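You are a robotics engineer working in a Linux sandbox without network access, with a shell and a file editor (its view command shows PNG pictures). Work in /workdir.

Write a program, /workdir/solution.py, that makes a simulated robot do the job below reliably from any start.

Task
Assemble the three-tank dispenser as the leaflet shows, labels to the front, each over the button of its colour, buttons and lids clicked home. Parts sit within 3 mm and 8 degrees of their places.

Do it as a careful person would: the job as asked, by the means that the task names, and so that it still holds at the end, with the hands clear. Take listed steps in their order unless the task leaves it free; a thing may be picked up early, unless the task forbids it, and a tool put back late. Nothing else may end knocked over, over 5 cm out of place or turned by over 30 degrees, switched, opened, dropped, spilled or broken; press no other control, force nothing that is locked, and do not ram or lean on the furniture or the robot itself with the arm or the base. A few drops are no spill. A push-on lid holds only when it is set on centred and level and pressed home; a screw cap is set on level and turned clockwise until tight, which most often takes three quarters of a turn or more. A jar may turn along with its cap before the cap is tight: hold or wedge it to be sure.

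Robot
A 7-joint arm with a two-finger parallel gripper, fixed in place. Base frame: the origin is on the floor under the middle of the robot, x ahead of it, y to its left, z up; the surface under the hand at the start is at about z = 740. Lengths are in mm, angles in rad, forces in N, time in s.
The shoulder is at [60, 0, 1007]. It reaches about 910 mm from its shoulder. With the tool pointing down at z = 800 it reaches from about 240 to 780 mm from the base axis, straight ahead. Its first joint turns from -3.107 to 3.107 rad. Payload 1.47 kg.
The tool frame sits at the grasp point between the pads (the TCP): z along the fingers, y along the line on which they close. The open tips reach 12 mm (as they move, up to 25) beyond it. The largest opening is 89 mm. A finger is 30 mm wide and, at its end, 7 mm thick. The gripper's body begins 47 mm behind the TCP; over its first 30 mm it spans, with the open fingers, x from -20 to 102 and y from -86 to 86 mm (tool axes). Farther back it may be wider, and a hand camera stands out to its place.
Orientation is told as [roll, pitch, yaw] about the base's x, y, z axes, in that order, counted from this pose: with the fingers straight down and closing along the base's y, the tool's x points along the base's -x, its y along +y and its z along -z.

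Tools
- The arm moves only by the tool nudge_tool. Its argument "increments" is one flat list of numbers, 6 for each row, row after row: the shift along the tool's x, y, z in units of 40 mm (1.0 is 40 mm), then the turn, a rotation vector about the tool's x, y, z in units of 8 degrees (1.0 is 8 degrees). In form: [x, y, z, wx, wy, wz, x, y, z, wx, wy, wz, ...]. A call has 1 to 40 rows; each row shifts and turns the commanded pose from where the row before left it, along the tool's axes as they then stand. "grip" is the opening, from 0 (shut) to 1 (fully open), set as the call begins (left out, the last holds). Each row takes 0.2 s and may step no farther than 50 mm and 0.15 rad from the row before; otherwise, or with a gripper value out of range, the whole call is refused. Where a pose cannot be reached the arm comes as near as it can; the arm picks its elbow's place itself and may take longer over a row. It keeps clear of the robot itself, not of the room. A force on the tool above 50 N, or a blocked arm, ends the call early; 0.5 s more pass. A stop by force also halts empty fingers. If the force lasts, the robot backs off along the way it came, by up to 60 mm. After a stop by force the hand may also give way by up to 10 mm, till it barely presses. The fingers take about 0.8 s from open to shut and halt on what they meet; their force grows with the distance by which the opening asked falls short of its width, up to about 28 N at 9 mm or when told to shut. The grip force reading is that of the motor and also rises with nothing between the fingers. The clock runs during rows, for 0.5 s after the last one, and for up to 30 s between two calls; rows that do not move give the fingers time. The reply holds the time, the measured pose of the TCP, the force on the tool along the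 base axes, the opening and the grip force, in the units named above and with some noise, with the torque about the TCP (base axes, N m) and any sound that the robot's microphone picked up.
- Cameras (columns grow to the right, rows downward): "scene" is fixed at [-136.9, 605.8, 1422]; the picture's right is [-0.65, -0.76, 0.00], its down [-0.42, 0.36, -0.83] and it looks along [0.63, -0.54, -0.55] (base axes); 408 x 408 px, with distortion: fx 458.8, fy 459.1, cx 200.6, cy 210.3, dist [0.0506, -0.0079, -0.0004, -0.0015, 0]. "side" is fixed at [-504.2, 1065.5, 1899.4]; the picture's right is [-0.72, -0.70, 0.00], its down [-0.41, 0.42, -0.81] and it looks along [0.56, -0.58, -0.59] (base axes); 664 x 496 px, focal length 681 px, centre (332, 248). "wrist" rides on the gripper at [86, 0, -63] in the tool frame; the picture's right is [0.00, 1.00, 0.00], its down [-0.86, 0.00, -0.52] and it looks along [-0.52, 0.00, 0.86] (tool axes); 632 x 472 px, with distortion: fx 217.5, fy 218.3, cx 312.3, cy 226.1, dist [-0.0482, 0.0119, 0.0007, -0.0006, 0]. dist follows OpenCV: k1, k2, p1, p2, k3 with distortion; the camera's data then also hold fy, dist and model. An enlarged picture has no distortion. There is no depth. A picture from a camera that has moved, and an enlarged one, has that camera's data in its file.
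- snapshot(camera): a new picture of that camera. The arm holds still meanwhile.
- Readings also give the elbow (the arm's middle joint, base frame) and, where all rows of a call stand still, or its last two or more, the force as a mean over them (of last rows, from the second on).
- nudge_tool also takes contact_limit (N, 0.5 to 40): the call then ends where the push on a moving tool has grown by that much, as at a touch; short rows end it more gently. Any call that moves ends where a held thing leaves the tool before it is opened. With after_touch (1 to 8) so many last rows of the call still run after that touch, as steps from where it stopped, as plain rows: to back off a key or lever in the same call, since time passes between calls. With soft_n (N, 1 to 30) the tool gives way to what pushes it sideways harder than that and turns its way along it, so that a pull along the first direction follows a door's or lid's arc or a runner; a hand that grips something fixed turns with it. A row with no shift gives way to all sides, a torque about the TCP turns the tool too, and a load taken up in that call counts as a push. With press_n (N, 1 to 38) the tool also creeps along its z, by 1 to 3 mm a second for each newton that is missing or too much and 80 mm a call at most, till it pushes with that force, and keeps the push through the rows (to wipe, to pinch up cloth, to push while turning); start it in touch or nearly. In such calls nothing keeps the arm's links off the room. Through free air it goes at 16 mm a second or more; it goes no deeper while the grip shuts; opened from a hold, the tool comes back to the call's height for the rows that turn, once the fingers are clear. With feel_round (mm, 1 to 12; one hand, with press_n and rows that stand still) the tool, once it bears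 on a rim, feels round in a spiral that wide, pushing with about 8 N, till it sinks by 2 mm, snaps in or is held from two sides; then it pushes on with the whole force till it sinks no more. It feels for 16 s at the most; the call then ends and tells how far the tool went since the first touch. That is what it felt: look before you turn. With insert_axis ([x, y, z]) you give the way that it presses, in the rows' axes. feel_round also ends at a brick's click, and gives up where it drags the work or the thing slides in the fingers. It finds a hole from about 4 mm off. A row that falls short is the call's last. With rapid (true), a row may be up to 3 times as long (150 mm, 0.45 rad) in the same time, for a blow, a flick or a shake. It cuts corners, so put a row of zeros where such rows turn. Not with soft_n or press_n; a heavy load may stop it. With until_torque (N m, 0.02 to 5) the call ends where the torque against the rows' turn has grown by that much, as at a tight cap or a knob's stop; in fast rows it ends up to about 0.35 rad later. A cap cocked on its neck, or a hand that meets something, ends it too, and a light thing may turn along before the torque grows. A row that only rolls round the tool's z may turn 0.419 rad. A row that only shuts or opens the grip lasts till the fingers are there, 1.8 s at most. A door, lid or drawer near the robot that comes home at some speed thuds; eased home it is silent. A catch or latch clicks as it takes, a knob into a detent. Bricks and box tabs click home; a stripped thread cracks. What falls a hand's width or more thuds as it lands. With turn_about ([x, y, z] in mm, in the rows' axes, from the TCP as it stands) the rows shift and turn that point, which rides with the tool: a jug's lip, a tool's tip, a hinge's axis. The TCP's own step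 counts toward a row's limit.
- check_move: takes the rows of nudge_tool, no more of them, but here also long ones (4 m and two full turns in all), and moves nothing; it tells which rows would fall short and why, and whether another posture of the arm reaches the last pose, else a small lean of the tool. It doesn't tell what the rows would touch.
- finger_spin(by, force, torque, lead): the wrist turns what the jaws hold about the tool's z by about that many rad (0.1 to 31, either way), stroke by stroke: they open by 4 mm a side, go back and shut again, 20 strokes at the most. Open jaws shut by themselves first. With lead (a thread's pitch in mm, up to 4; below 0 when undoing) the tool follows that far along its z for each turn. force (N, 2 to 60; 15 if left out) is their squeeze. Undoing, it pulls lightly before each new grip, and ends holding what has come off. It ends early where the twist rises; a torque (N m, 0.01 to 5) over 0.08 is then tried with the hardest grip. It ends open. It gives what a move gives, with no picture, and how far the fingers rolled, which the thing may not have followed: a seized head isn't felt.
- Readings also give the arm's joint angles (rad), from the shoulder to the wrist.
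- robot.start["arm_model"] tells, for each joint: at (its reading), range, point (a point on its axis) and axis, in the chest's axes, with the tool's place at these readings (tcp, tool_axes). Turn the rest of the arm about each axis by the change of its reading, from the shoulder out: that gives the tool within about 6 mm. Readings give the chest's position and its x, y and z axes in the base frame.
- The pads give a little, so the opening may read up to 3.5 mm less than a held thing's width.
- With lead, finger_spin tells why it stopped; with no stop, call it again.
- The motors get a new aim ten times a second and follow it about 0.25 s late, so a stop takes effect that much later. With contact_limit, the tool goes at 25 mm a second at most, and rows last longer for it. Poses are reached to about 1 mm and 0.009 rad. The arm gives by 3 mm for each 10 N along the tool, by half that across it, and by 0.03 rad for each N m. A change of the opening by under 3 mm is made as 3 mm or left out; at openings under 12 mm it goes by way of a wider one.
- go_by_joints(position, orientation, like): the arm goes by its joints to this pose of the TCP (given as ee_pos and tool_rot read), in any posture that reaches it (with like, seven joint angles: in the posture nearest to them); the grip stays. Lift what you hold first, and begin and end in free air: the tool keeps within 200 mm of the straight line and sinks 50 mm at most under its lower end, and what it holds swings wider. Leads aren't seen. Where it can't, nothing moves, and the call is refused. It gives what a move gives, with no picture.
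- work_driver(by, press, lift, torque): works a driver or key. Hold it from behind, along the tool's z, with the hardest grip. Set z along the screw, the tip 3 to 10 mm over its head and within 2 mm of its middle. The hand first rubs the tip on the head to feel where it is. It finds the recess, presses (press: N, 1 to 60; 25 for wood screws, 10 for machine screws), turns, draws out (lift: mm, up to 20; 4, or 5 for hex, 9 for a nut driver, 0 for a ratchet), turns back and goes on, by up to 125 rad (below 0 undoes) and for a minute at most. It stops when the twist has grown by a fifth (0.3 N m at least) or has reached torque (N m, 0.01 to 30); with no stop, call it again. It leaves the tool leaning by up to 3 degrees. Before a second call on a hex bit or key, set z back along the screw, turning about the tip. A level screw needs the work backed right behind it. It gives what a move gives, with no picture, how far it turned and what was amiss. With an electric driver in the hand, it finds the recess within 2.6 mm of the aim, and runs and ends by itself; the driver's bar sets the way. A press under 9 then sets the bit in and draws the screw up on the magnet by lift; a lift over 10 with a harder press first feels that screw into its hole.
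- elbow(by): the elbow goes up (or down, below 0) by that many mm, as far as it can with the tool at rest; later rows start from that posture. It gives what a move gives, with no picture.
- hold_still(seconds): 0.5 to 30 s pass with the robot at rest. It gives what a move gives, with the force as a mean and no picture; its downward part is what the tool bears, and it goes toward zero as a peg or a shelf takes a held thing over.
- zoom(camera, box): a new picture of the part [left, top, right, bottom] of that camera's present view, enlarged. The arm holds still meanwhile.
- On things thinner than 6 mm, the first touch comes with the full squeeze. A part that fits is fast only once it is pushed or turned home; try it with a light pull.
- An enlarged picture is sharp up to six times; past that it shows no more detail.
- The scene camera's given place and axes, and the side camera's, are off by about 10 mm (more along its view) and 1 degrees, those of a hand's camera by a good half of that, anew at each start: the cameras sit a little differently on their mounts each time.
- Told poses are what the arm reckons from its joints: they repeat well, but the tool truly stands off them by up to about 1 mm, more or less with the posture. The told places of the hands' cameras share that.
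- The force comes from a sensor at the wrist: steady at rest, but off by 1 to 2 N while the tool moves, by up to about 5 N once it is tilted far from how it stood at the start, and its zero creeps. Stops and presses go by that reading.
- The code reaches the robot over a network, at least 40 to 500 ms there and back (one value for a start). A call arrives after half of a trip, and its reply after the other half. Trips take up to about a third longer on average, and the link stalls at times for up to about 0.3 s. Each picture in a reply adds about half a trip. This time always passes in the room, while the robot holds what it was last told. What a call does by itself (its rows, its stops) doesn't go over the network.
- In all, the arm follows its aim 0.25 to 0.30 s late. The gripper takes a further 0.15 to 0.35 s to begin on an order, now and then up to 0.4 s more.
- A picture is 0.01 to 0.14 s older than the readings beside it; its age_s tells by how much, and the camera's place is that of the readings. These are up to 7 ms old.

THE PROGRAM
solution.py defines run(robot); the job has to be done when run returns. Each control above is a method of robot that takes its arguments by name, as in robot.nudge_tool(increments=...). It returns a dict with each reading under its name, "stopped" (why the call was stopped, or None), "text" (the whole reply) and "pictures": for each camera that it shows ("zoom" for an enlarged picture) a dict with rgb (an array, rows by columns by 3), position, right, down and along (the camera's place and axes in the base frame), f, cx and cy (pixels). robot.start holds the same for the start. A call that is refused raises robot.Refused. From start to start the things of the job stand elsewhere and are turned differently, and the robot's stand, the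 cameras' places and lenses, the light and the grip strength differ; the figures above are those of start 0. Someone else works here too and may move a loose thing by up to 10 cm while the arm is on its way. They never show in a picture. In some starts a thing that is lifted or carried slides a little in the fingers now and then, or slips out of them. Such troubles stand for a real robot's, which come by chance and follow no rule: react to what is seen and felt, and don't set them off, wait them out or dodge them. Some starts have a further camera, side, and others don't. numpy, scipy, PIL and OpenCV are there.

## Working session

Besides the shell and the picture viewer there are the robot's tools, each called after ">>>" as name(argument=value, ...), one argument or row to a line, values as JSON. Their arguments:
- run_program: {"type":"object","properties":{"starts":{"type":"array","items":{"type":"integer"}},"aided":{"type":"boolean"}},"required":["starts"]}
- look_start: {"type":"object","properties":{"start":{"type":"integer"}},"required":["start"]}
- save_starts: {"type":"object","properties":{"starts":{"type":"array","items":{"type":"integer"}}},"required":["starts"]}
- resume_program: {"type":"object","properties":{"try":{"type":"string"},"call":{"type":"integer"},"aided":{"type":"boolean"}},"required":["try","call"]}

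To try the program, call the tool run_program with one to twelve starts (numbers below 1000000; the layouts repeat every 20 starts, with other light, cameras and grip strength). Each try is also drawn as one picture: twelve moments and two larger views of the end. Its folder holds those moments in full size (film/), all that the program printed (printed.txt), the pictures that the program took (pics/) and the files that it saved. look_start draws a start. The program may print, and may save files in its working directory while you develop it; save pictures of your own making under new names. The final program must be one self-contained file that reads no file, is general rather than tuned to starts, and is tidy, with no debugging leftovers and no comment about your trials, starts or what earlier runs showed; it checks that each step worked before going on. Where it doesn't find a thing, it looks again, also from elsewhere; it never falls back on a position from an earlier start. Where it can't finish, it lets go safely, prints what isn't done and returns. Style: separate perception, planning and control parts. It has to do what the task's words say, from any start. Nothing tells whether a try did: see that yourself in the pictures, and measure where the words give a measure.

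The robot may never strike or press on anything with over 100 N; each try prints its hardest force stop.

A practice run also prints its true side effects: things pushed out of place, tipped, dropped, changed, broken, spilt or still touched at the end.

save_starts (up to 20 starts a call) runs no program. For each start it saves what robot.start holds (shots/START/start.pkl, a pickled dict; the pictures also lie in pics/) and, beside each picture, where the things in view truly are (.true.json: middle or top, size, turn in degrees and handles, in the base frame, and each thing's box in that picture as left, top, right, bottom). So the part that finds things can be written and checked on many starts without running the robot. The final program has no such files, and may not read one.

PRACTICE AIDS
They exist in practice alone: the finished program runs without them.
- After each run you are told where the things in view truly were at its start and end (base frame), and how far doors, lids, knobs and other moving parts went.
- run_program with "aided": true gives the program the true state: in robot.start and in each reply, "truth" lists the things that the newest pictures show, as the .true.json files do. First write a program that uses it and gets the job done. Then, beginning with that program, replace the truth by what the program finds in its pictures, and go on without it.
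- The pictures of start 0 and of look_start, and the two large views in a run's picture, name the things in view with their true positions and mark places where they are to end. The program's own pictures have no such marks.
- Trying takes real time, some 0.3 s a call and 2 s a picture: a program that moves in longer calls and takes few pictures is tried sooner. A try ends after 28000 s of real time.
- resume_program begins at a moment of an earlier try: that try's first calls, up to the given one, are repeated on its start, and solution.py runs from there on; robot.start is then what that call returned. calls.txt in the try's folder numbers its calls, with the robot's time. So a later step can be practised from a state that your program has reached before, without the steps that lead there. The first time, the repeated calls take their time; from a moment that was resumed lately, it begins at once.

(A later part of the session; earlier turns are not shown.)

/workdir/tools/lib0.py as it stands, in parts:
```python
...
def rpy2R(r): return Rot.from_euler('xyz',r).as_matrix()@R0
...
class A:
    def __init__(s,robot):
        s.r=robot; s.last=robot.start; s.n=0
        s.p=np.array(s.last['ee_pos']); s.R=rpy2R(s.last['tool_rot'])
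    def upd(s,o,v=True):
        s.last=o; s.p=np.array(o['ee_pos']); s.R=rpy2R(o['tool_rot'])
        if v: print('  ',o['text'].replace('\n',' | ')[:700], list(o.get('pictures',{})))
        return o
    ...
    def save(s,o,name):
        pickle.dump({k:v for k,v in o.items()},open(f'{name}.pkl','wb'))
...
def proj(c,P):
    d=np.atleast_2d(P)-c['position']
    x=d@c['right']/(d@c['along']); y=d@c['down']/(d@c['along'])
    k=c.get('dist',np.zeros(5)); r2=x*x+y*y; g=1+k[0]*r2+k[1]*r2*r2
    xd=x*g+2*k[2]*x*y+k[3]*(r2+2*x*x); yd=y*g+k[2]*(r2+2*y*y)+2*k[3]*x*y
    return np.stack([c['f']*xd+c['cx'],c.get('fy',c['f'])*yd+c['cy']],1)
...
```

View /workdir/view/a.png

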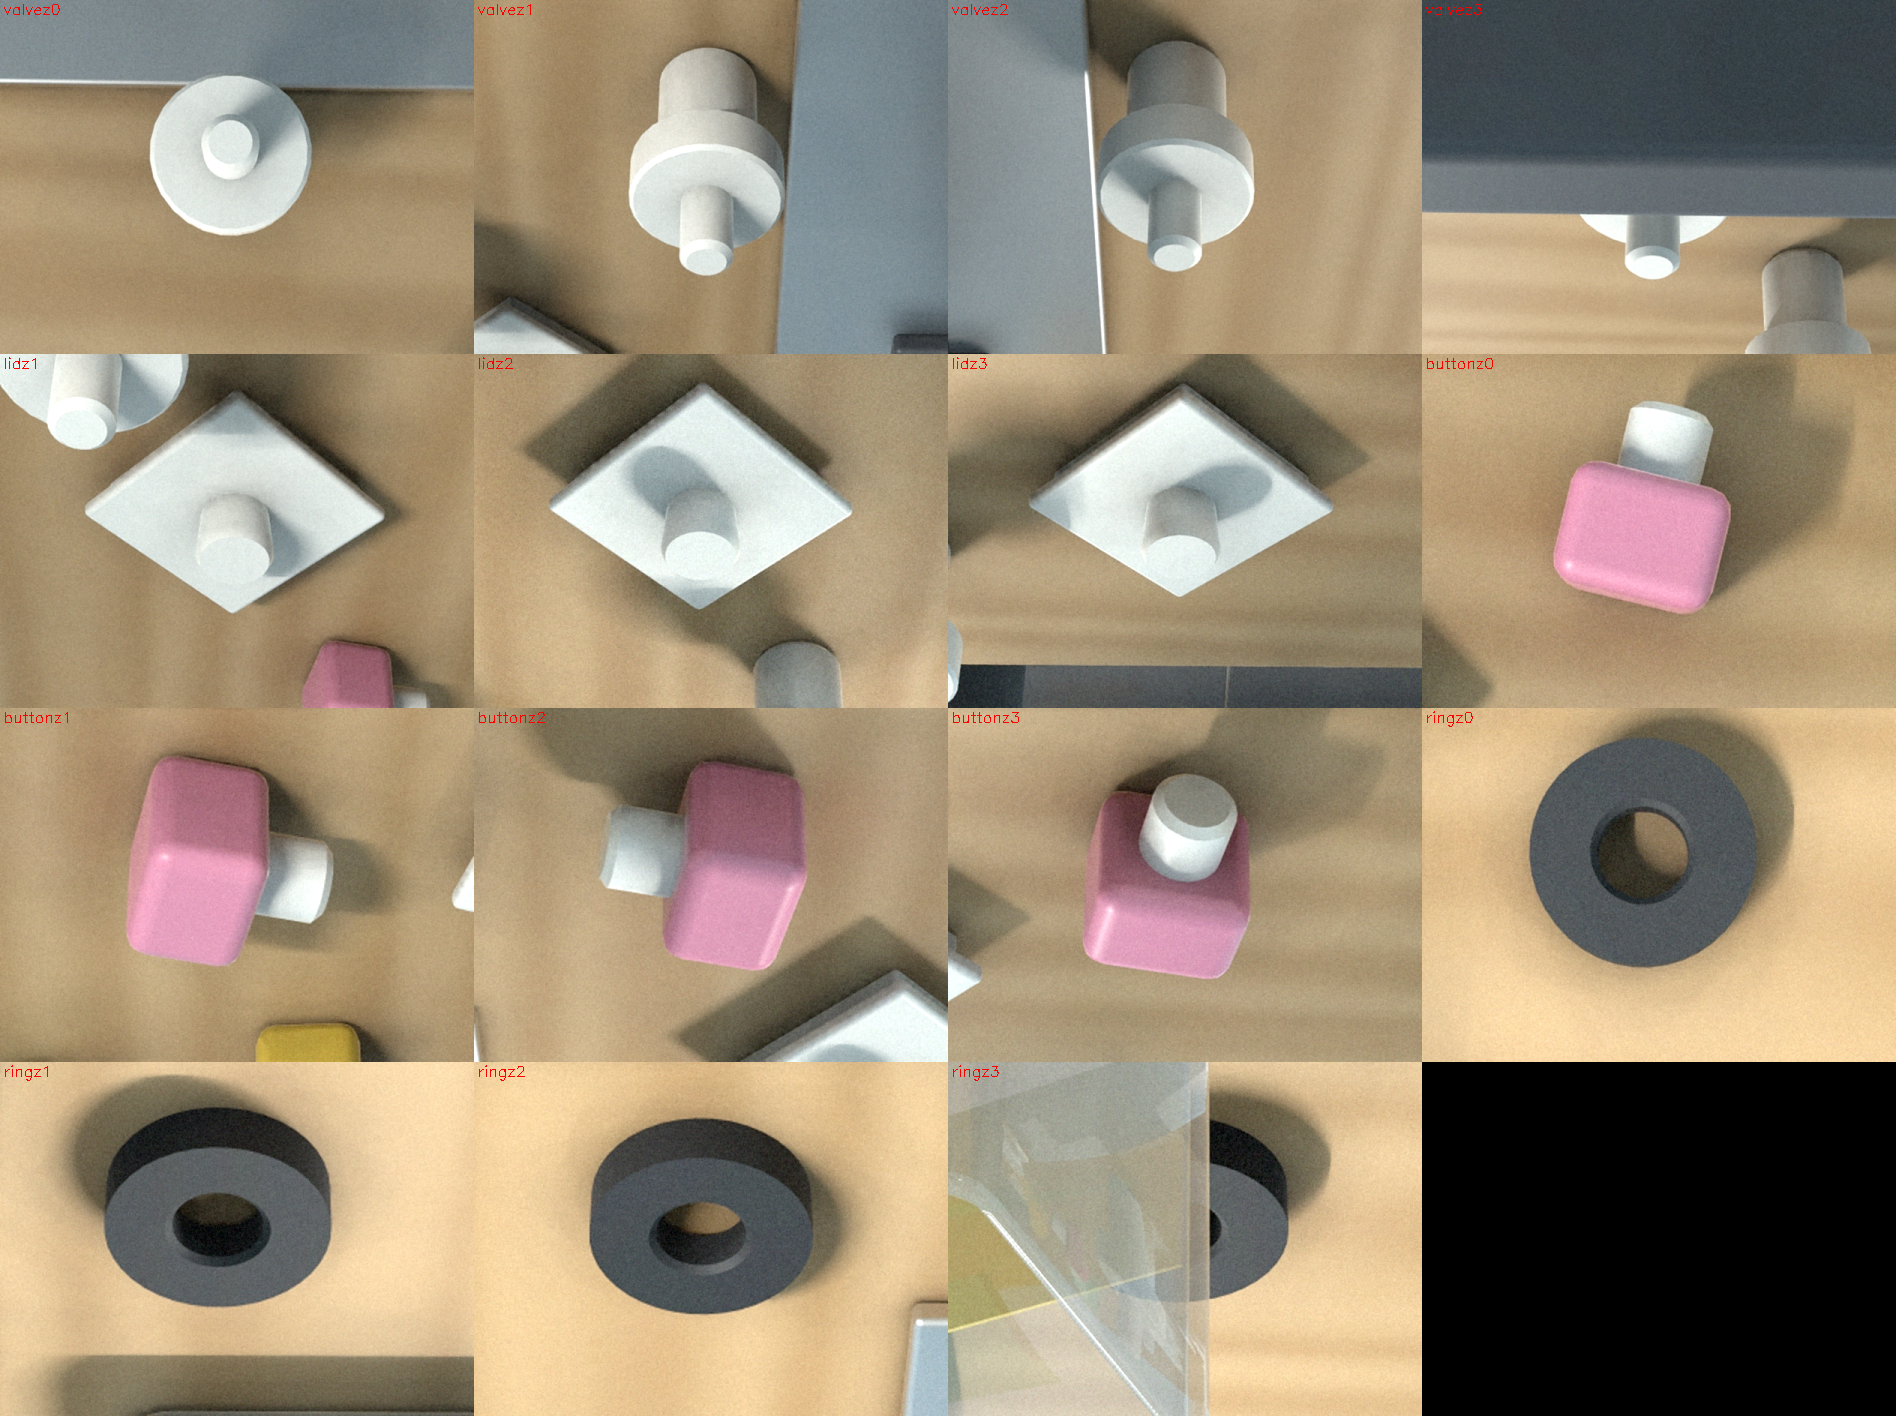

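View /workdir/view/b.png

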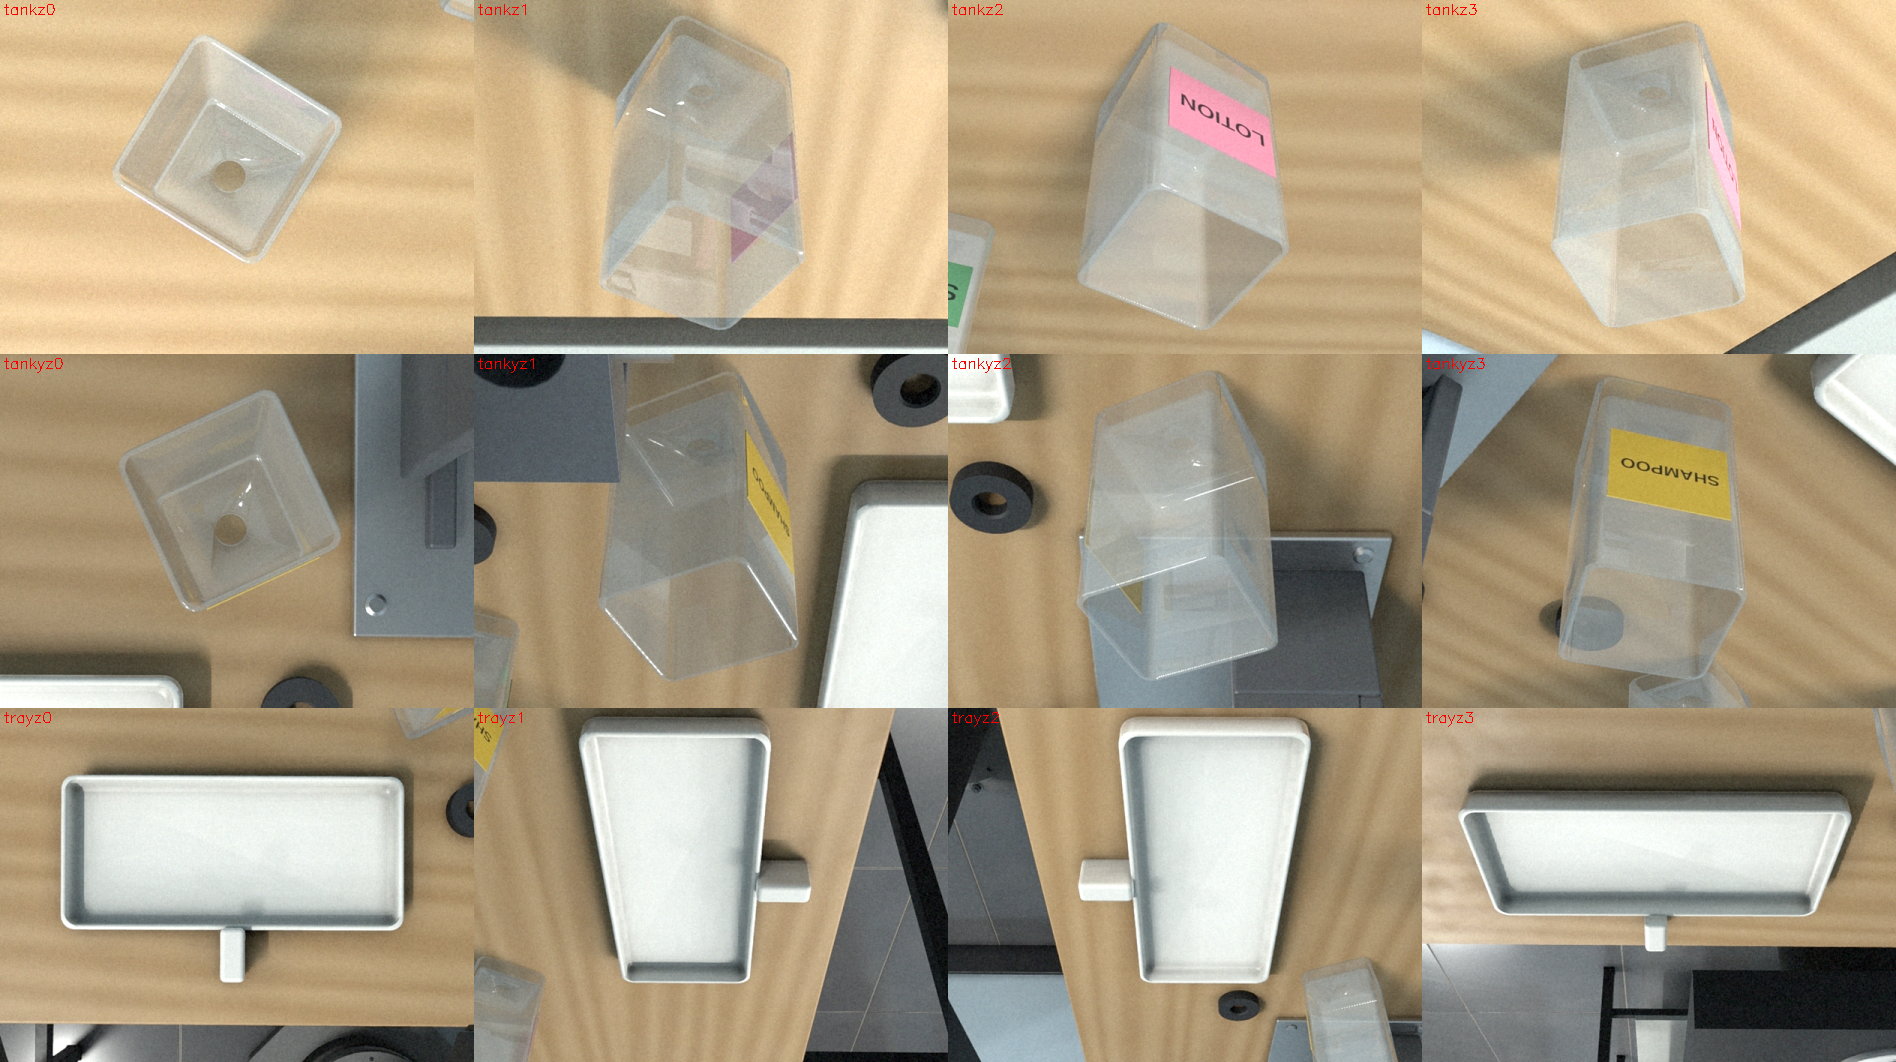

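```bash
cd /workdir; cat > tools/t1.py <<'E'
import sys; sys.path.insert(0,'tools')
from lib0 import *
import glob
np.set_printoptions(precision=3,suppress=True,linewidth=150)
o=pickle.load(open('runs/007_start0/valvez1.pkl','rb')); print(o['text']); print(o.keys())
D=[]
for f in sorted(glob.glob('runs/00[67]_start0/*.pkl')):
    o=pickle.load(open(f,'rb')); c=list(o['pictures'].values())[0]
    if 'ee_pos' not in o: continue
    R=rpy2R(o['tool_rot']); Rc=np.stack([c['right'],c['down'],c['along']],1)
    D.append(np.r_[R.T@(c['position']-o['ee_pos']),Rot.from_matrix(R.T@Rc).as_rotvec()])
D=np.array(D);print(len(D),D.mean(0),D.std(0)); print(Rot.from_rotvec(D.mean(0)[3:]).as_matrix().round(5).tolist())
for i in range(4):
    a=pickle.load(open(f'runs/006_start0/h{i}.pkl','rb'));b=pickle.load(open(f'runs/006_start0/hz{i}.pkl','rb'))
    print(a.get('ee_pos'),b.get('ee_pos'),a['pictures']['wrist']['position'],b['pictures']['zoom']['position'],a['pictures']['wrist']['along']*10,b['pictures']['zoom']['along']*10)
from scipy.optimize import least_squares
obs={0:{'pfR':(43,43),'pfL':(513,44),'sfR':(30,192),'sfL':(510,195),'jR':(52,279),'jL':(492,282),'wfR':(11,324),'wfL':(522,326),'wbL':(521,341),'hR':(119,234),'hM':(273,234),'hL':(425,235),'scR':(59,66),'scL':(497,67),'railR':(107,107),'railL':(452,109)},
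5:{'pfL':(138,387),'pfR':(548,390),'sfL':(121,281),'sfR':(583,285),'hL':(199,239),'hM':(351,241),'hR':(503,242),'wbL':(87,140),'wfL':(87,157),'jL':(121,187),'jR':(583,193),'scL':(149,370),'scR':(535,373),'railL':(184,336),'railR':(503,339),'cM':(350,311),'cL':(203,310),'cR':(496,313)},
6:{'pbL':(133,151),'pbR':(558,154),'pfL':(154,329),'pfR':(528,332),'hL':(201,261),'hM':(350,262),'hR':(499,263),'sfL':(130,298),'sfR':(569,302),'wbL':(78,218),'wfL':(80,234)},
1:{'hR':(122,258),'hM':(273,258),'hL':(425,259),'cR':(105,186),'cM':(269,188),'cL':(433,189),'sfR':(25,227),'sfL':(515,230),'railR':(80,72),'railL':(469,76),'pfL':(551,5),'jL':(487,293),'wfR':(39,363),'wfL':(503,365),'sbL':(502,191),'sbR':(42,189)},
7:{'pbL':(235,27),'pbR':(484,353),'pfL':(91,166),'pfR':(350,445),'hL':(222,163),'hM':(323,282),'hR':(409,384),'sfR':(425,452),'wbL':(197,24),'wfL':(182,39)},
9:{'pfR':(58,213),'hR':(179,336),'hM':(273,271),'hL':(398,188),'cR':(143,294),'cM':(232,220),'cL':(356,121),'sfR':(110,346),'pbL':(505,104),'railR':(127,225)},
2:{'pfL':(537,183),'hR':(148,131),'hM':(293,231),'hL':(401,305),'sfL':(475,319),'railL':(465,193),'cR':(196,53),'cM':(340,165),'cL':(443,255),'sbL':(454,248)}}
cams={i:pickle.load(open(f'runs/006_start0/hz{i}.pkl','rb'))['pictures']['zoom'] for i in obs}
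import collections
cnt=collections.Counter(k for o in obs.values() for k in o); names=[k for k in cnt if cnt[k]>1]
def res(x):
    r=[]
    for i,o in obs.items():
        c=cams[i];Rc=np.stack([c['right'],c['down'],c['along']],1);p=c['position']+Rc@x[:3];Rc=Rc@Rot.from_rotvec(x[3:6]).as_matrix()
        for k,u in o.items():
            if k in names:
                d=(x[6+3*names.index(k):][:3]-p)@Rc; r+=[c['f']*d[0]/d[2]+c['cx']-u[0],c['f']*d[1]/d[2]+c['cy']-u[1]]
    return np.r_[r,x[:3]/6]
s=least_squares(res,np.r_[np.zeros(6),np.tile([560,-35,800.],len(names))],loss='soft_l1')
print(s.x[:6],np.abs(s.fun).mean())
for i,k in enumerate(names): print(k,s.x[6+3*i:][:3].round(1))
E
python3 tools/t1.py
```

```text
8.43 times; it has an f, cx and cy of its own
dict_keys(['stopped', 'text', '8.43 times; it has an f, cx and cy of its own', 'truth', 'pictures'])
0 nan nan/workdir/tools/t1.py:12: RuntimeWarning: Mean of empty slice.
  D=np.array(D);print(len(D),D.mean(0),D.std(0)); print(Rot.from_rotvec(D.mean(0)[3:]).as_matrix().round(5).tolist())
numpy/_core/_methods.py:144: RuntimeWarning: invalid value encountered in scalar divide
  ret = ret.dtype.type(ret / rcount)
numpy/_core/_methods.py:222: RuntimeWarning: Degrees of freedom <= 0 for slice
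  ret = _var(a, axis=axis, dtype=dtype, out=out, ddof=ddof,
numpy/_core/_methods.py:180: RuntimeWarning: invalid value encountered in divide
  arrmean = um.true_divide(arrmean, div, out=arrmean,
numpy/_core/_methods.py:214: RuntimeWarning: invalid value encountered in scalar divide
  ret = ret.dtype.type(ret / rcount)
Traceback (most recent call last):
  File "/workdir/tools/t1.py", line 12, in <module>
    D=np.array(D);print(len(D),D.mean(0),D.std(0)); print(Rot.from_rotvec(D.mean(0)[3:]).as_matrix().round(5).tolist())
                                                                          ~~~~~~~~~^^^^
IndexError: invalid index to scalar variable.
```

```bash
cd /workdir; python3 - <<'E'
import re
s=open('tools/t1.py').read()
s=s.replace("for f in sorted(glob.glob('runs/00[67]_start0/*.pkl')):\n    o=pickle.load(open(f,'rb')); c=list(o['pictures'].values())[0]","for f in sorted(glob.glob('shots/*/start.pkl')):\n    o=pickle.load(open(f,'rb')); c=o['pictures']['wrist']")
open('tools/t1.py','w').write(s)
E
python3 tools/t1.py
```

```text
8.43 times; it has an f, cx and cy of its own
dict_keys(['stopped', 'text', '8.43 times; it has an f, cx and cy of its own', 'truth', 'pictures'])
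20 [ 86.219   0.024 -63.891  -0.426  -0.426   1.528] [0.416 0.204 0.251 0.001 0.001 0.001]
[[0.0002, -0.85586, -0.51721], [1.0, 0.00023, 2e-05], [0.0001, -0.51721, 0.85586]]
None None [ 441.1  -34.7 1118.9] [ 441.1  -34.7 1118.9] [ 5.165 -0.018 -8.563] [ 5.165 -0.02  -8.563]
None None [ 343.3  -34.6 1019.1] [ 343.4  -34.7 1019.3] [ 8.304 -0.015 -5.572] [ 8.304 -0.015 -5.572]
None None [ 423.7 -148.8 1052.6] [ 423.6 -148.6 1052.6] [ 5.558  4.627 -6.906] [ 5.563  4.623 -6.905]
None None [ 539.4 -152.7 1118.6] [ 539.3 -152.7 1118.6] [ 0.89   5.112 -8.549] [ 0.898  5.114 -8.547]
[  0.703   6.229   0.31   17.357  36.427 -63.711] 0.8895090962210773
pfR [ 466.9 -198.7  743.2]
pfL [464.7  84.9 743. ]
sfR [ 529.8 -179.9  839.3]
sfL [527.9  67.  839. ]
jR [ 578.9 -180.2  837.7]
jL [577.1  67.1 840.4]
wfR [ 577.8 -177.8  891. ]
wfL [577.9  67.4 888.4]
wbL [585.6  67.4 888.7]
hR [ 551.6 -137.5  839. ]
hM [550.8 -55.9 838.8]
hL [550.4  25.7 838.7]
scR [ 478.9 -187.8  751.3]
scL [476.8  77.4 741.6]
railR [ 502.5 -166.9  744.9]
railL [500.8  52.3 745.6]
cM [514.4 -56.6 826. ]
cL [515.5  25.5 824.2]
cR [ 515.1 -137.9  825.9]
pbL [595.8  85.2 744.6]
pbR [ 596.7 -198.4  742.4]
sbL [537.8  72.  797.3]
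```

```bash
cd /workdir; mkdir -p src; cat > src/00_head.py <<'E'
"""Assembles the three-tank dispenser: tray, buttons, valves, seal rings, tanks and lids.

Parts of this file: geometry and shapes, perception, planning, control, and the job itself.
Lengths are in mm, angles in rad, forces in N. Poses are 4 x 4 matrices in the base frame.
"""
import itertools
from dataclasses import dataclass, field

import cv2
import numpy as np
from scipy import ndimage
from scipy.spatial import ConvexHull
from scipy.spatial.transform import Rotation


E
cat > src/10_geometry.py <<'E'
# ======================================================================================
# Geometry
# ======================================================================================

UP = np.array([0.0, 0.0, 1.0])
FINGERS_DOWN = np.diag([-1.0, 1.0, -1.0, 1.0])
deg = np.radians


def shift(x=0.0, y=0.0, z=0.0):
    pose = np.eye(4)
    pose[:3, 3] = x, y, z
    return pose


def turn(x=0.0, y=0.0, z=0.0):
    pose = np.eye(4)
    pose[:3, :3] = Rotation.from_rotvec([x, y, z]).as_matrix()
    return pose


def twist(six):
    return shift(*six[:3]) @ turn(*six[3:])


def untwist(pose):
    return np.r_[pose[:3, 3], Rotation.from_matrix(pose[:3, :3]).as_rotvec()]


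def inverse(pose):
    back = np.eye(4)
    back[:3, :3] = pose[:3, :3].T
    back[:3, 3] = -pose[:3, :3].T @ pose[:3, 3]
    return back


def apply(pose, points):
    return np.asarray(points, float) @ pose[:3, :3].T + pose[:3, 3]


def adjoint(pose):
    """Carries a small twist from the pose's own axes into its parent's."""
    rot = pose[:3, :3]
    return np.block([[rot, np.cross(pose[:3, 3], rot.T).T], [np.zeros((3, 3)), rot]])


def heading(pose, axis=0):
    return float(np.arctan2(pose[1, axis], pose[0, axis]))


def lean(pose):
    return float(np.arccos(np.clip(pose[2, 2], -1, 1)))


def wrap(angle, period=2 * np.pi):
    return (angle + period / 2) % period - period / 2


def apart(a, b):
    return float(np.linalg.norm(a[:3, 3] - b[:3, 3]))


def between(a, b, part):
    """The pose that lies this part of the way from a to b."""
    pose = a @ turn(*untwist(inverse(a) @ b)[3:] * part)
    pose[:3, 3] = a[:3, 3] + part * (b[:3, 3] - a[:3, 3])
    return pose


def hand_pose(point, yaw, tilt=0.0):
    """Fingers down, the camera behind them as seen along yaw; tilt swings the tips toward it."""
    return shift(*point) @ turn(z=yaw) @ turn(y=tilt) @ FINGERS_DOWN


class Piece:
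    """A convex piece of a shape: the hull of some points, grown by a radius.

    A flat piece is only an outline on a face; a solid one also hides what lies behind it.
    """

    def __init__(self, points, radius=0.0, drawn=True):
        self.points, self.radius, self.drawn = np.asarray(points, float), radius, drawn
        self.solid = np.linalg.matrix_rank(self.points - self.points[0], 1e-6) == 3
        if self.solid:
            planes = ConvexHull(self.points).equations
            self.planes = planes[np.unique(planes.round(4), axis=0, return_index=True)[1]]
            self.planes[:, 3] -= radius

    def depth(self, points):
        """About the distance of points from the piece; negative inside."""
        return (points @ self.planes[:, :3].T + self.planes[:, 3]).max(-1)

    def hides(self, eye, points, skin=0.35):
        """Tells which points the piece, less a thin skin, hides from the eye."""
        start = self.planes[:, :3] @ eye + self.planes[:, 3] + skin
        slope = (points - eye) @ self.planes[:, :3].T
        slope[np.abs(slope) < 1e-9] = 1e-9
        cut = -start / slope
        enter = np.where(slope < 0, cut, 0.0).max(1).clip(0)
        return enter < np.where(slope > 0, cut, 1.0).min(1).clip(None, 1)


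def box(xs, ys, zs, radius=0.0, **more):
    spans = [sorted({min(s) + radius, max(s) - radius}) for s in (xs, ys, zs)]
    return Piece(list(itertools.product(*spans)), radius, **more)


def lathe(profile, at=(0, 0, 0), axis=2, sides=32, **more):
    """A round piece from (radius, height) pairs, about the z axis or the x axis."""
    angle = np.arange(sides) * 2 * np.pi / sides
    points = np.array([(r * np.cos(a), r * np.sin(a), h) for r, h in profile for a in angle])
    return Piece(np.roll(points, 1 if axis == 0 else 0, 1) + at, **more)


def slab(half_x, half_y, corner, heights, **more):
    """An upright prism whose ground plan is a rectangle with rounded corners."""
    angle = (np.arange(4)[:, None] + np.linspace(0, 1, 5)).ravel() * np.pi / 2
    signs = np.repeat([(1, 1), (-1, 1), (-1, -1), (1, -1)], 5, 0)
    plan = signs * (half_x - corner, half_y - corner) + corner * np.c_[np.cos(angle), np.sin(angle)]
    return Piece([(x, y, z) for z in heights for x, y in plan], **more)


E
cat > src/30_vision.py <<'E'
# ======================================================================================
# Perception: pictures, and fitting shapes to their edges
# ======================================================================================

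CAMERA_IN_TOOL = np.array([[0.0, -0.85586, -0.51721, 86.2],
                           [1.0, 0.0, 0.0, 0.0],
                           [0.0, -0.51721, 0.85586, -63.9],
                           [0.0, 0.0, 0.0, 1.0]])
POSE_NOISE = np.array([0.3, 0.3, 0.3, 0.0008, 0.0008, 0.0008])


class View:
    """An undistorted picture with its camera. mount is the camera's offset from its told place."""

    def __init__(self, picture, mount=None, gap=None):
        self.f, self.centre = picture["f"], np.array([picture["cx"], picture["cy"]]) - 0.5
        self.told = np.eye(4)
        axes = np.stack([picture[k] for k in ("right", "down", "along")], 1)
        self.told[:3, :3] = Rotation.from_matrix(axes).as_matrix()
        self.told[:3, 3] = picture["position"]
        self.mount = np.eye(4) if mount is None else mount
        self.gap = gap
        self.rgb = np.ascontiguousarray(picture["rgb"][..., :3])
        self.size = np.array(self.rgb.shape[1::-1])
        self.valid = np.ones(self.rgb.shape[:2], np.uint8)
        if np.any(picture.get("dist", 0)):
            ideal = np.array([[self.f, 0, self.centre[0]], [0, self.f, self.centre[1]], [0, 0, 1]])
            lens = ideal.copy()
            lens[1, 1] = picture.get("fy", self.f)
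            maps = cv2.initUndistortRectifyMap(lens, np.array(picture["dist"], float), None, ideal,
                                               tuple(map(int, self.size)), cv2.CV_32FC1)
            self.rgb = cv2.remap(self.rgb, *maps, cv2.INTER_CUBIC)
            self.valid = cv2.remap(self.valid, *maps, cv2.INTER_NEAREST)
        if gap is not None:
            self.valid &= 1 - self.silhouette(hand_shape(gap), self.tool, grow=4.0)
        self._tones = None

    @property
    def camera(self):
        return self.told @ self.mount

    @property
    def tool(self):
        return self.told @ inverse(CAMERA_IN_TOOL)

    @property
    def tones(self):
        """Log brightness and two log colour ratios: shade changes only the first."""
        if self._tones is None:
            log = np.log(cv2.GaussianBlur(self.rgb.astype(np.float32), (0, 0), 0.9) + 12)
            ratios = np.dstack([log[..., 0] - log[..., 2],
                                log[..., 1] - (log[..., 0] + log[..., 2]) / 2])
            self._tones = np.dstack([log.mean(2), cv2.GaussianBlur(ratios, (0, 0), 0.7)])
        return self._tones

    def pixels(self, local):
        return self.f * local[..., :2] / np.maximum(local[..., 2:], 1.0) + self.centre

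    def project(self, points):
        return self.pixels(apply(inverse(self.camera), points))

    def ground(self, pixels, height):
        """Where the rays through these pixels meet a level plane."""
        rays = np.c_[(np.asarray(pixels) - self.centre) / self.f, np.ones(len(pixels))]
        rays = rays @ self.camera[:3, :3].T
        eye = self.camera[:3, 3]
        return eye + rays * (height - eye[2]) / np.minimum(rays[:, 2:], -0.05)

    def sees(self, pixels):
        return sample(self.valid, pixels, cv2.INTER_NEAREST, cv2.BORDER_CONSTANT) > 0

    def silhouette(self, shape, pose, grow=0.0):
        mask = np.zeros(self.rgb.shape[:2], np.uint8)
        to_camera = inverse(self.camera) @ pose
        for piece in shape:
            local = apply(to_camera, piece.points)
            if piece.solid and local[:, 2].max() > 5:
                local[:, 2] = local[:, 2].clip(5)
                rim = (piece.radius + grow) / local[:, None, 2:] * self.f * OCTAGON
                points = (self.pixels(local)[:, None] + rim).reshape(-1, 2).clip(-2e4, 2e4)
                hull = cv2.convexHull((points * 8).round().astype(np.int32))
                cv2.fillConvexPoly(mask, hull, 1, shift=3)
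        return mask


OCTAGON = np.array([(np.cos(a), np.sin(a)) for a in np.arange(8) * np.pi / 4])


def sample(image, pixels, how=cv2.INTER_LINEAR, border=cv2.BORDER_REPLICATE):
    """Image values at an array of pixel places."""
    flat = np.asarray(pixels, np.float32).reshape(-1, 2)
    padded = np.zeros((len(flat) // 512 + 1, 512, 2), np.float32)
    padded.reshape(-1, 2)[:len(flat)] = flat.clip(-3e4, 3e4)
    values = cv2.remap(image, padded, None, how, borderMode=border)
    return values.reshape(-1, *image.shape[2:])[:len(flat)].reshape(
        *np.shape(pixels)[:-1], *image.shape[2:])


def outline(view, shape, pose, blockers=(), spacing=6.0):
    """Visible points on the outlines of a shape's pieces, in the camera's axes, with normals."""
    to_camera = inverse(view.camera) @ pose
    points, normals, owners = [], [], []
    for index, piece in enumerate(shape):
        local = apply(to_camera, piece.points)
        if not piece.drawn or local[:, 2].min() < 15:
            continue
        flat = view.pixels(local)
        ring = cv2.convexHull(flat.astype(np.float32), returnPoints=False).ravel()
        ring = np.r_[ring, ring[0]]
        sides = np.diff(flat[ring], axis=0)
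        ends = np.r_[0, np.cumsum(np.linalg.norm(sides, axis=1))]
        along = np.arange(spacing / 2, ends[-1], spacing)
        side = np.searchsorted(ends, along) - 1
        first, second = local[ring[side]], local[ring[side + 1]]
        part = ((along - ends[side]) / (ends[side + 1] - ends[side]))[:, None]
        part = part * first[:, 2:] / (part * first[:, 2:] + (1 - part) * second[:, 2:])
        out = np.cross(second, first)
        out /= np.linalg.norm(out, axis=1, keepdims=True)
        points.append(first + part * (second - first) + piece.radius * out)
        normals.append(out[:, :2] / np.linalg.norm(out[:, :2], axis=1, keepdims=True))
        owners.append(np.full(len(side), index))
    if not points:
        return np.zeros((0, 3)), np.zeros((0, 2)), np.zeros(0, int)
    points, normals, owners = map(np.concatenate, (points, normals, owners))
    keep = view.sees(view.pixels(points))
    points, normals, owners = points[keep], normals[keep], owners[keep]
    keep = np.ones(len(points), bool)
    for number, (other, place) in enumerate([(shape, pose), *blockers]):
        to_other = inverse(place) @ view.camera
        local = apply(to_other, points)
        for index, piece in enumerate(other):
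            if piece.solid:
                own = (owners == index) & (number == 0)
                keep &= own | ~piece.hides(to_other[:3, 3], local)
    return points[keep], normals[keep], owners[keep]


def edge_profiles(view, pixels, normals, reach):
    """Edge strength (0 to 1) at each whole-pixel step along the normals."""
    steps = np.arange(-reach - 1, reach + 2)[None, :, None, None]
    across = np.array([-2.0, 0.0, 2.0])[None, None, :, None]
    tangents = normals[:, ::-1] * (1, -1)
    places = pixels[:, None, None] + steps * normals[:, None, None] + across * tangents[:, None, None]
    tones = sample(view.tones, places).mean(2)
    slope = np.linalg.norm((tones[:, 2:] - tones[:, :-2]) * (1.0, 1.5, 1.5), axis=2)
    return slope / (slope + 0.08)


def match_edges(view, points, normals, width):
    """For each outline point, the offset (px) of the likeliest edge near it, and its strength."""
    reach = int(2.5 * width) + 2
    strength = edge_profiles(view, view.pixels(points), normals, reach)
    middle = strength[:, 1:-1]
    peaks = (middle >= strength[:, :-2]) & (middle > strength[:, 2:])
    offsets = np.arange(1 - reach, reach)
    clear = (middle - 0.22).clip(0) * peaks
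    best = np.argmax(clear * np.exp(-0.5 * (offsets / width) ** 2), 1)
    rows = np.arange(len(points))
    low, top, high = (strength[rows, best + k] for k in range(3))
    fine = (0.5 * (low - high) / np.minimum(low - 2 * top + high, -1e-6)).clip(-0.5, 0.5)
    return offsets[best] + fine, (clear[rows, best] / 0.4).clip(0, 1)


def pixel_slopes(view, points, normals):
    """How far outline points move along their normals for a twist in the camera's axes."""
    depth = points[:, 2:]
    slope = np.c_[normals, -(normals * points[:, :2]).sum(1, keepdims=True) / depth] * view.f / depth
    return np.c_[slope, np.cross(points, slope)]


def view_equations(view, shape, pose, blockers, width, noise):
    """Normal equations for the shape's twist in one camera's axes, and how well it fits there."""
    points, normals, _ = outline(view, shape, pose, blockers)
    if len(points) < 8:
        return np.zeros((6, 6)), np.zeros(6), 0, 0.0
    width_px = max(width * view.f / np.median(points[:, 2]), 0.8)
    offset, strength = match_edges(view, points, normals, width_px)
    weight = strength * (1 - (offset / (2.5 * width_px + 0.5)) ** 2).clip(0) ** 2
    slopes = pixel_slopes(view, points, normals)
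    scaled = slopes.T * weight / (1.0 + width_px) ** 2
    matrix, vector = scaled @ slopes, scaled @ offset
    damp = np.linalg.inv(np.eye(6) + matrix * noise ** 2)
    return damp @ matrix, damp @ vector, len(points), weight.sum()


@dataclass
class Fit:
    pose: np.ndarray
    match: float
    points: int
    spread: np.ndarray


def fit_shape(views, shape, guess, freedom, widths, blockers=(), axes=None, calibrate=False,
              noise=POSE_NOISE):
    """Moves a shape from its guessed pose until its outlines lie on the pictures' edges.

    freedom: how far it may be off along and about each of the axes (its own by default).
    widths: how far (mm) edges are looked for, round by round.
    calibrate: also correct the mount that the views share, in place.
    """
    axes = guess if axes is None else axes
    offset = inverse(axes) @ guess
    frame, mount = axes.copy(), views[0].mount
    prior = 1 / np.r_[freedom, MOUNT_FREEDOM if calibrate else np.full(6, 1e-7)].clip(1e-7) ** 2
    for width in widths:
        matrix = np.diag(prior)
        vector = -prior * np.r_[untwist(inverse(axes) @ frame), untwist(mount) * calibrate]
        count = agree = 0
        for view in views:
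            m, v, n, good = view_equations(view, shape, frame @ offset, blockers, width, noise)
            chain = np.hstack([adjoint(inverse(view.camera) @ frame), -np.eye(6)])
            matrix += chain.T @ m @ chain
            vector += chain.T @ v
            count, agree = count + n, agree + good
        step = np.linalg.solve(matrix, vector)
        frame = frame @ twist(step[:6])
        if calibrate:
            mount[:] = mount @ twist(step[6:])
    spread = np.sqrt(np.diag(np.linalg.inv(matrix))[:6])
    return Fit(frame @ offset, agree / max(count, 1), count, spread)


MOUNT_FREEDOM = np.array([6.0, 6.0, 6.0, 0.015, 0.015, 0.015])


E
cat > src/20_shapes.py <<'E'
def hand_shape(gap): return []
E
cat > tools/dev.py <<'E'
import glob,pickle,sys,os
_src=''.join(open(f).read() for f in sorted(glob.glob('/workdir/src/[0-9]*.py')))
exec(compile(_src,'/tmp/_all.py','exec')); open('/tmp/_all.py','w').write(_src)
from PIL import Image
np.set_printoptions(precision=2,suppress=True,linewidth=160)
def load(f,mount=None,gap=None):
    return View(list(pickle.load(open(f,'rb'))['pictures'].values())[0],mount,gap)
def bright(rgb):
    m=rgb.astype(float); return (255*(m/np.percentile(m,99.5)).clip(0,1)**0.8).astype('uint8')
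def draw(view,items,blockers=(),im=None,col=(255,0,0)):
    im=bright(view.rgb) if im is None else im
    for shape,pose in items:
        p,n,o=outline(view,shape,pose,blockers,spacing=5)
        for u in view.pixels(p): cv2.circle(im,(int(round(u[0]*8)),int(round(u[1]*8))),7,col,-1,shift=3)
    return im
def montage(ims,out,cols,scale=1):
    ims=[cv2.resize(m,None,fx=scale,fy=scale,interpolation=cv2.INTER_AREA) if scale!=1 else m for m in ims]
    h=max(m.shape[0] for m in ims);w=max(m.shape[1] for m in ims)
    W=np.zeros((h*((len(ims)+cols-1)//cols),w*cols,3),'uint8')
    for i,m in enumerate(ims): W[h*(i//cols):h*(i//cols)+m.shape[0],w*(i%cols):w*(i%cols)+m.shape[1]]=m if m.ndim==3 else m[...,None]
    Image.fromarray(W).save(out)
def fit_geometry(groups,build,par,free,widths,calibrate=False,dof=(5,5,1e-3,1e-5,1e-5,0.2)):
    """groups: list of [views,pose,blockers]; fits shape parameters, poses and (maybe) mount, with per-view slack."""
    par=dict(par); nv=sum(len(g[0]) for g in groups); nf=len(free); ng=len(groups)
    for width in widths:
        shape=build(par); ds=[]
        for k in free:
            s2=build({**par,k:par[k]+0.01}); ds.append([((b.points-a.points)/0.01,(b.radius-a.radius)/0.01) for a,b in zip(shape,s2)])
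        N=nf+6*ng+6+6*nv; H=np.zeros((N,N)); b=np.zeros(N); iv=0; tot=cnt=0
        for gi,g in enumerate(groups):
            for v in g[0]:
                P,n,o=outline(v,shape,g[1],g[2] if len(g)>2 else (),spacing=4)
                wp=max(width*v.f/np.median(P[:,2]),0.8); off,st=match_edges(v,P,n,wp)
                w=st*(1-(off/(2.5*wp+.5))**2).clip(0)**2; tot+=w.sum(); cnt+=len(w)
                S=pixel_slopes(v,P,n); J=np.zeros((len(P),N)); tc=inverse(v.camera)@g[1]; Po=apply(inverse(tc),P); So=S[:,:3]@tc[:3,:3]
                for pi,piece in enumerate(shape):
                    m=o==pi
                    if not m.any(): continue
                    q=Po[m]-piece.radius*So[m]/np.linalg.norm(So[m],axis=1)[:,None]
                    sup=So[m]@piece.points.T/np.linalg.norm(So[m],axis=1)[:,None]; idx=np.argsort(-sup,1)[:,:2]
                    A,B=piece.points[idx[:,0]],piece.points[idx[:,1]]; t=(((q-A)*(B-A)).sum(1)/(((B-A)**2).sum(1)+1e-9)).clip(0,1)[:,None]
                    for k in range(nf):
                        dV,dr=ds[k][pi]; J[m,k]=(So[m]*((1-t)*dV[idx[:,0]]+t*dV[idx[:,1]])).sum(1)+dr*np.linalg.norm(So[m],axis=1)
                J[:,nf+6*gi:][:,:6]=S@adjoint(tc); J[:,nf+6*ng:][:,:6]=-S; J[:,nf+6*ng+6+6*iv:][:,:6]=-S; iv+=1
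                w=w/(1+wp)**2; H+=J.T*w@J; b+=J.T*w@off
        pr=1/np.r_[np.full(nf,2.),np.tile(dof,ng),MOUNT_FREEDOM if calibrate else np.full(6,1e-7),np.tile(POSE_NOISE,nv)]**2
        C=np.linalg.inv(H+np.diag(pr)); x=C@b
        for k,name in enumerate(free): par[name]+=x[k]
        for gi,g in enumerate(groups): g[1]=g[1]@twist(x[nf+6*gi:][:6])
        if calibrate: m=groups[0][0][0].mount; m[:]=m@twist(x[nf+6*ng:][:6])
    print('match',round(tot/cnt,2),' '.join(f'{k}={par[k]:.2f}({np.sqrt(C[i,i]):.2f})' for i,k in enumerate(free)))
    print(' view slack rms',x[nf+6*ng+6:].reshape(-1,6).std(0)*[1,1,1,1e3,1e3,1e3])
    for g in groups: print(' pose',g[1][:3,3],np.degrees(untwist(g[1])[3:]))
    return par
E
cat > tools/g1.py <<'E'
exec(open('/workdir/tools/dev.py').read())
def housing(p):
    g=type('G',(),p); s=[box((g.pf,g.pb),(-g.pw,g.pw),(0,g.pt)),box((g.pf,g.pb),(-g.pw,g.pw),(g.pt,g.pt)),
      box((g.sf,g.wf),(-g.w,g.w),(g.sb,g.st)),box((g.sf,g.wf),(-g.w,g.w),(g.st,g.st)),
      box((g.wf,g.wb),(-g.w,g.w),(g.pt,g.wt),1.0)]
    for k in (-1,1):
        s+=[box((g.sdf,g.wf),(k*g.wi,k*g.w),(g.pt,g.sb)),box((g.rf,g.wf),(k*g.ri,k*g.ro),(g.pt,g.rt),0.8)]
    for k in (-1,0,1):
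        s+=[lathe([(g.hr,g.st)],(0,k*g.pitch,0)),lathe([(g.cr,g.cf),(g.cr,g.sf)],(0,k*g.pitch,g.cz),0),lathe([(g.cr,g.cf)],(0,k*g.pitch,g.cz),0),lathe([(g.ci,g.cf)],(0,k*g.pitch,g.cz),0),lathe([(g.cb,g.cf+g.ci-g.cb)],(0,k*g.pitch,g.cz),0)]
    return s
par=dict(pf=-85,pb=45,pw=142,pt=3,sf=-22,wf=27,wb=35,w=123.5,sb=72,st=99,wt=149,sdf=-22,wi=115,rf=-53,ri=102,ro=110,rt=11,hr=13,pitch=82,cr=12,cf=-36,cz=85,ci=8.5,cb=7)
mount=twist([0.7,6.2,0.3,0,0,0]); mount[:3,:3]=Rotation.from_rotvec([17.357,36.427,-63.711]).as_matrix()
V=[load(f'runs/006_start0/hz{i}.pkl',mount) for i in range(10)]
G=[[V,shift(551,-56,740)@turn(z=0.007)]]
par=fit_geometry(G,housing,par,list(par),[2,2,2,1.5,1.5,1,1,1,.7,.7,.5,.5,.4,.4],True)
print(untwist(mount)*[1,1,1,57.3,57.3,57.3]); np.save('tools/mount0.npy',mount)
montage([draw(V[i],[(housing(par),G[0][1])]) for i in (0,1,2,9,7,6)],'view/a.png',3)
E
python3 tools/g1.py
```

```text
match 0.7 pf=-86.82(0.33) pb=46.40(0.19) pw=143.47(0.53) pt=0.56(0.41) sf=-22.52(0.10) wf=26.99(0.12) wb=36.70(0.15) w=125.29(0.47) sb=67.76(0.40) st=95.14(0.40) wt=146.72(0.52) sdf=-21.16(0.18) wi=114.89(0.50) rf=-50.93(0.29) ri=104.18(0.40) ro=114.96(0.45) rt=7.71(0.57) hr=12.78(0.06) pitch=82.29(0.31) cr=12.80(0.07) cf=-37.00(0.15) cz=81.66(0.38) ci=8.86(0.13) cb=7.00(2.00)
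 view slack rms [0.12 0.21 0.19 0.57 0.25 0.31]
 pose [550.97 -56.09 740.  ] [-0.   -0.   -0.24]
[ 1.89  3.   -0.17 -0.09  0.14 -0.28]
```

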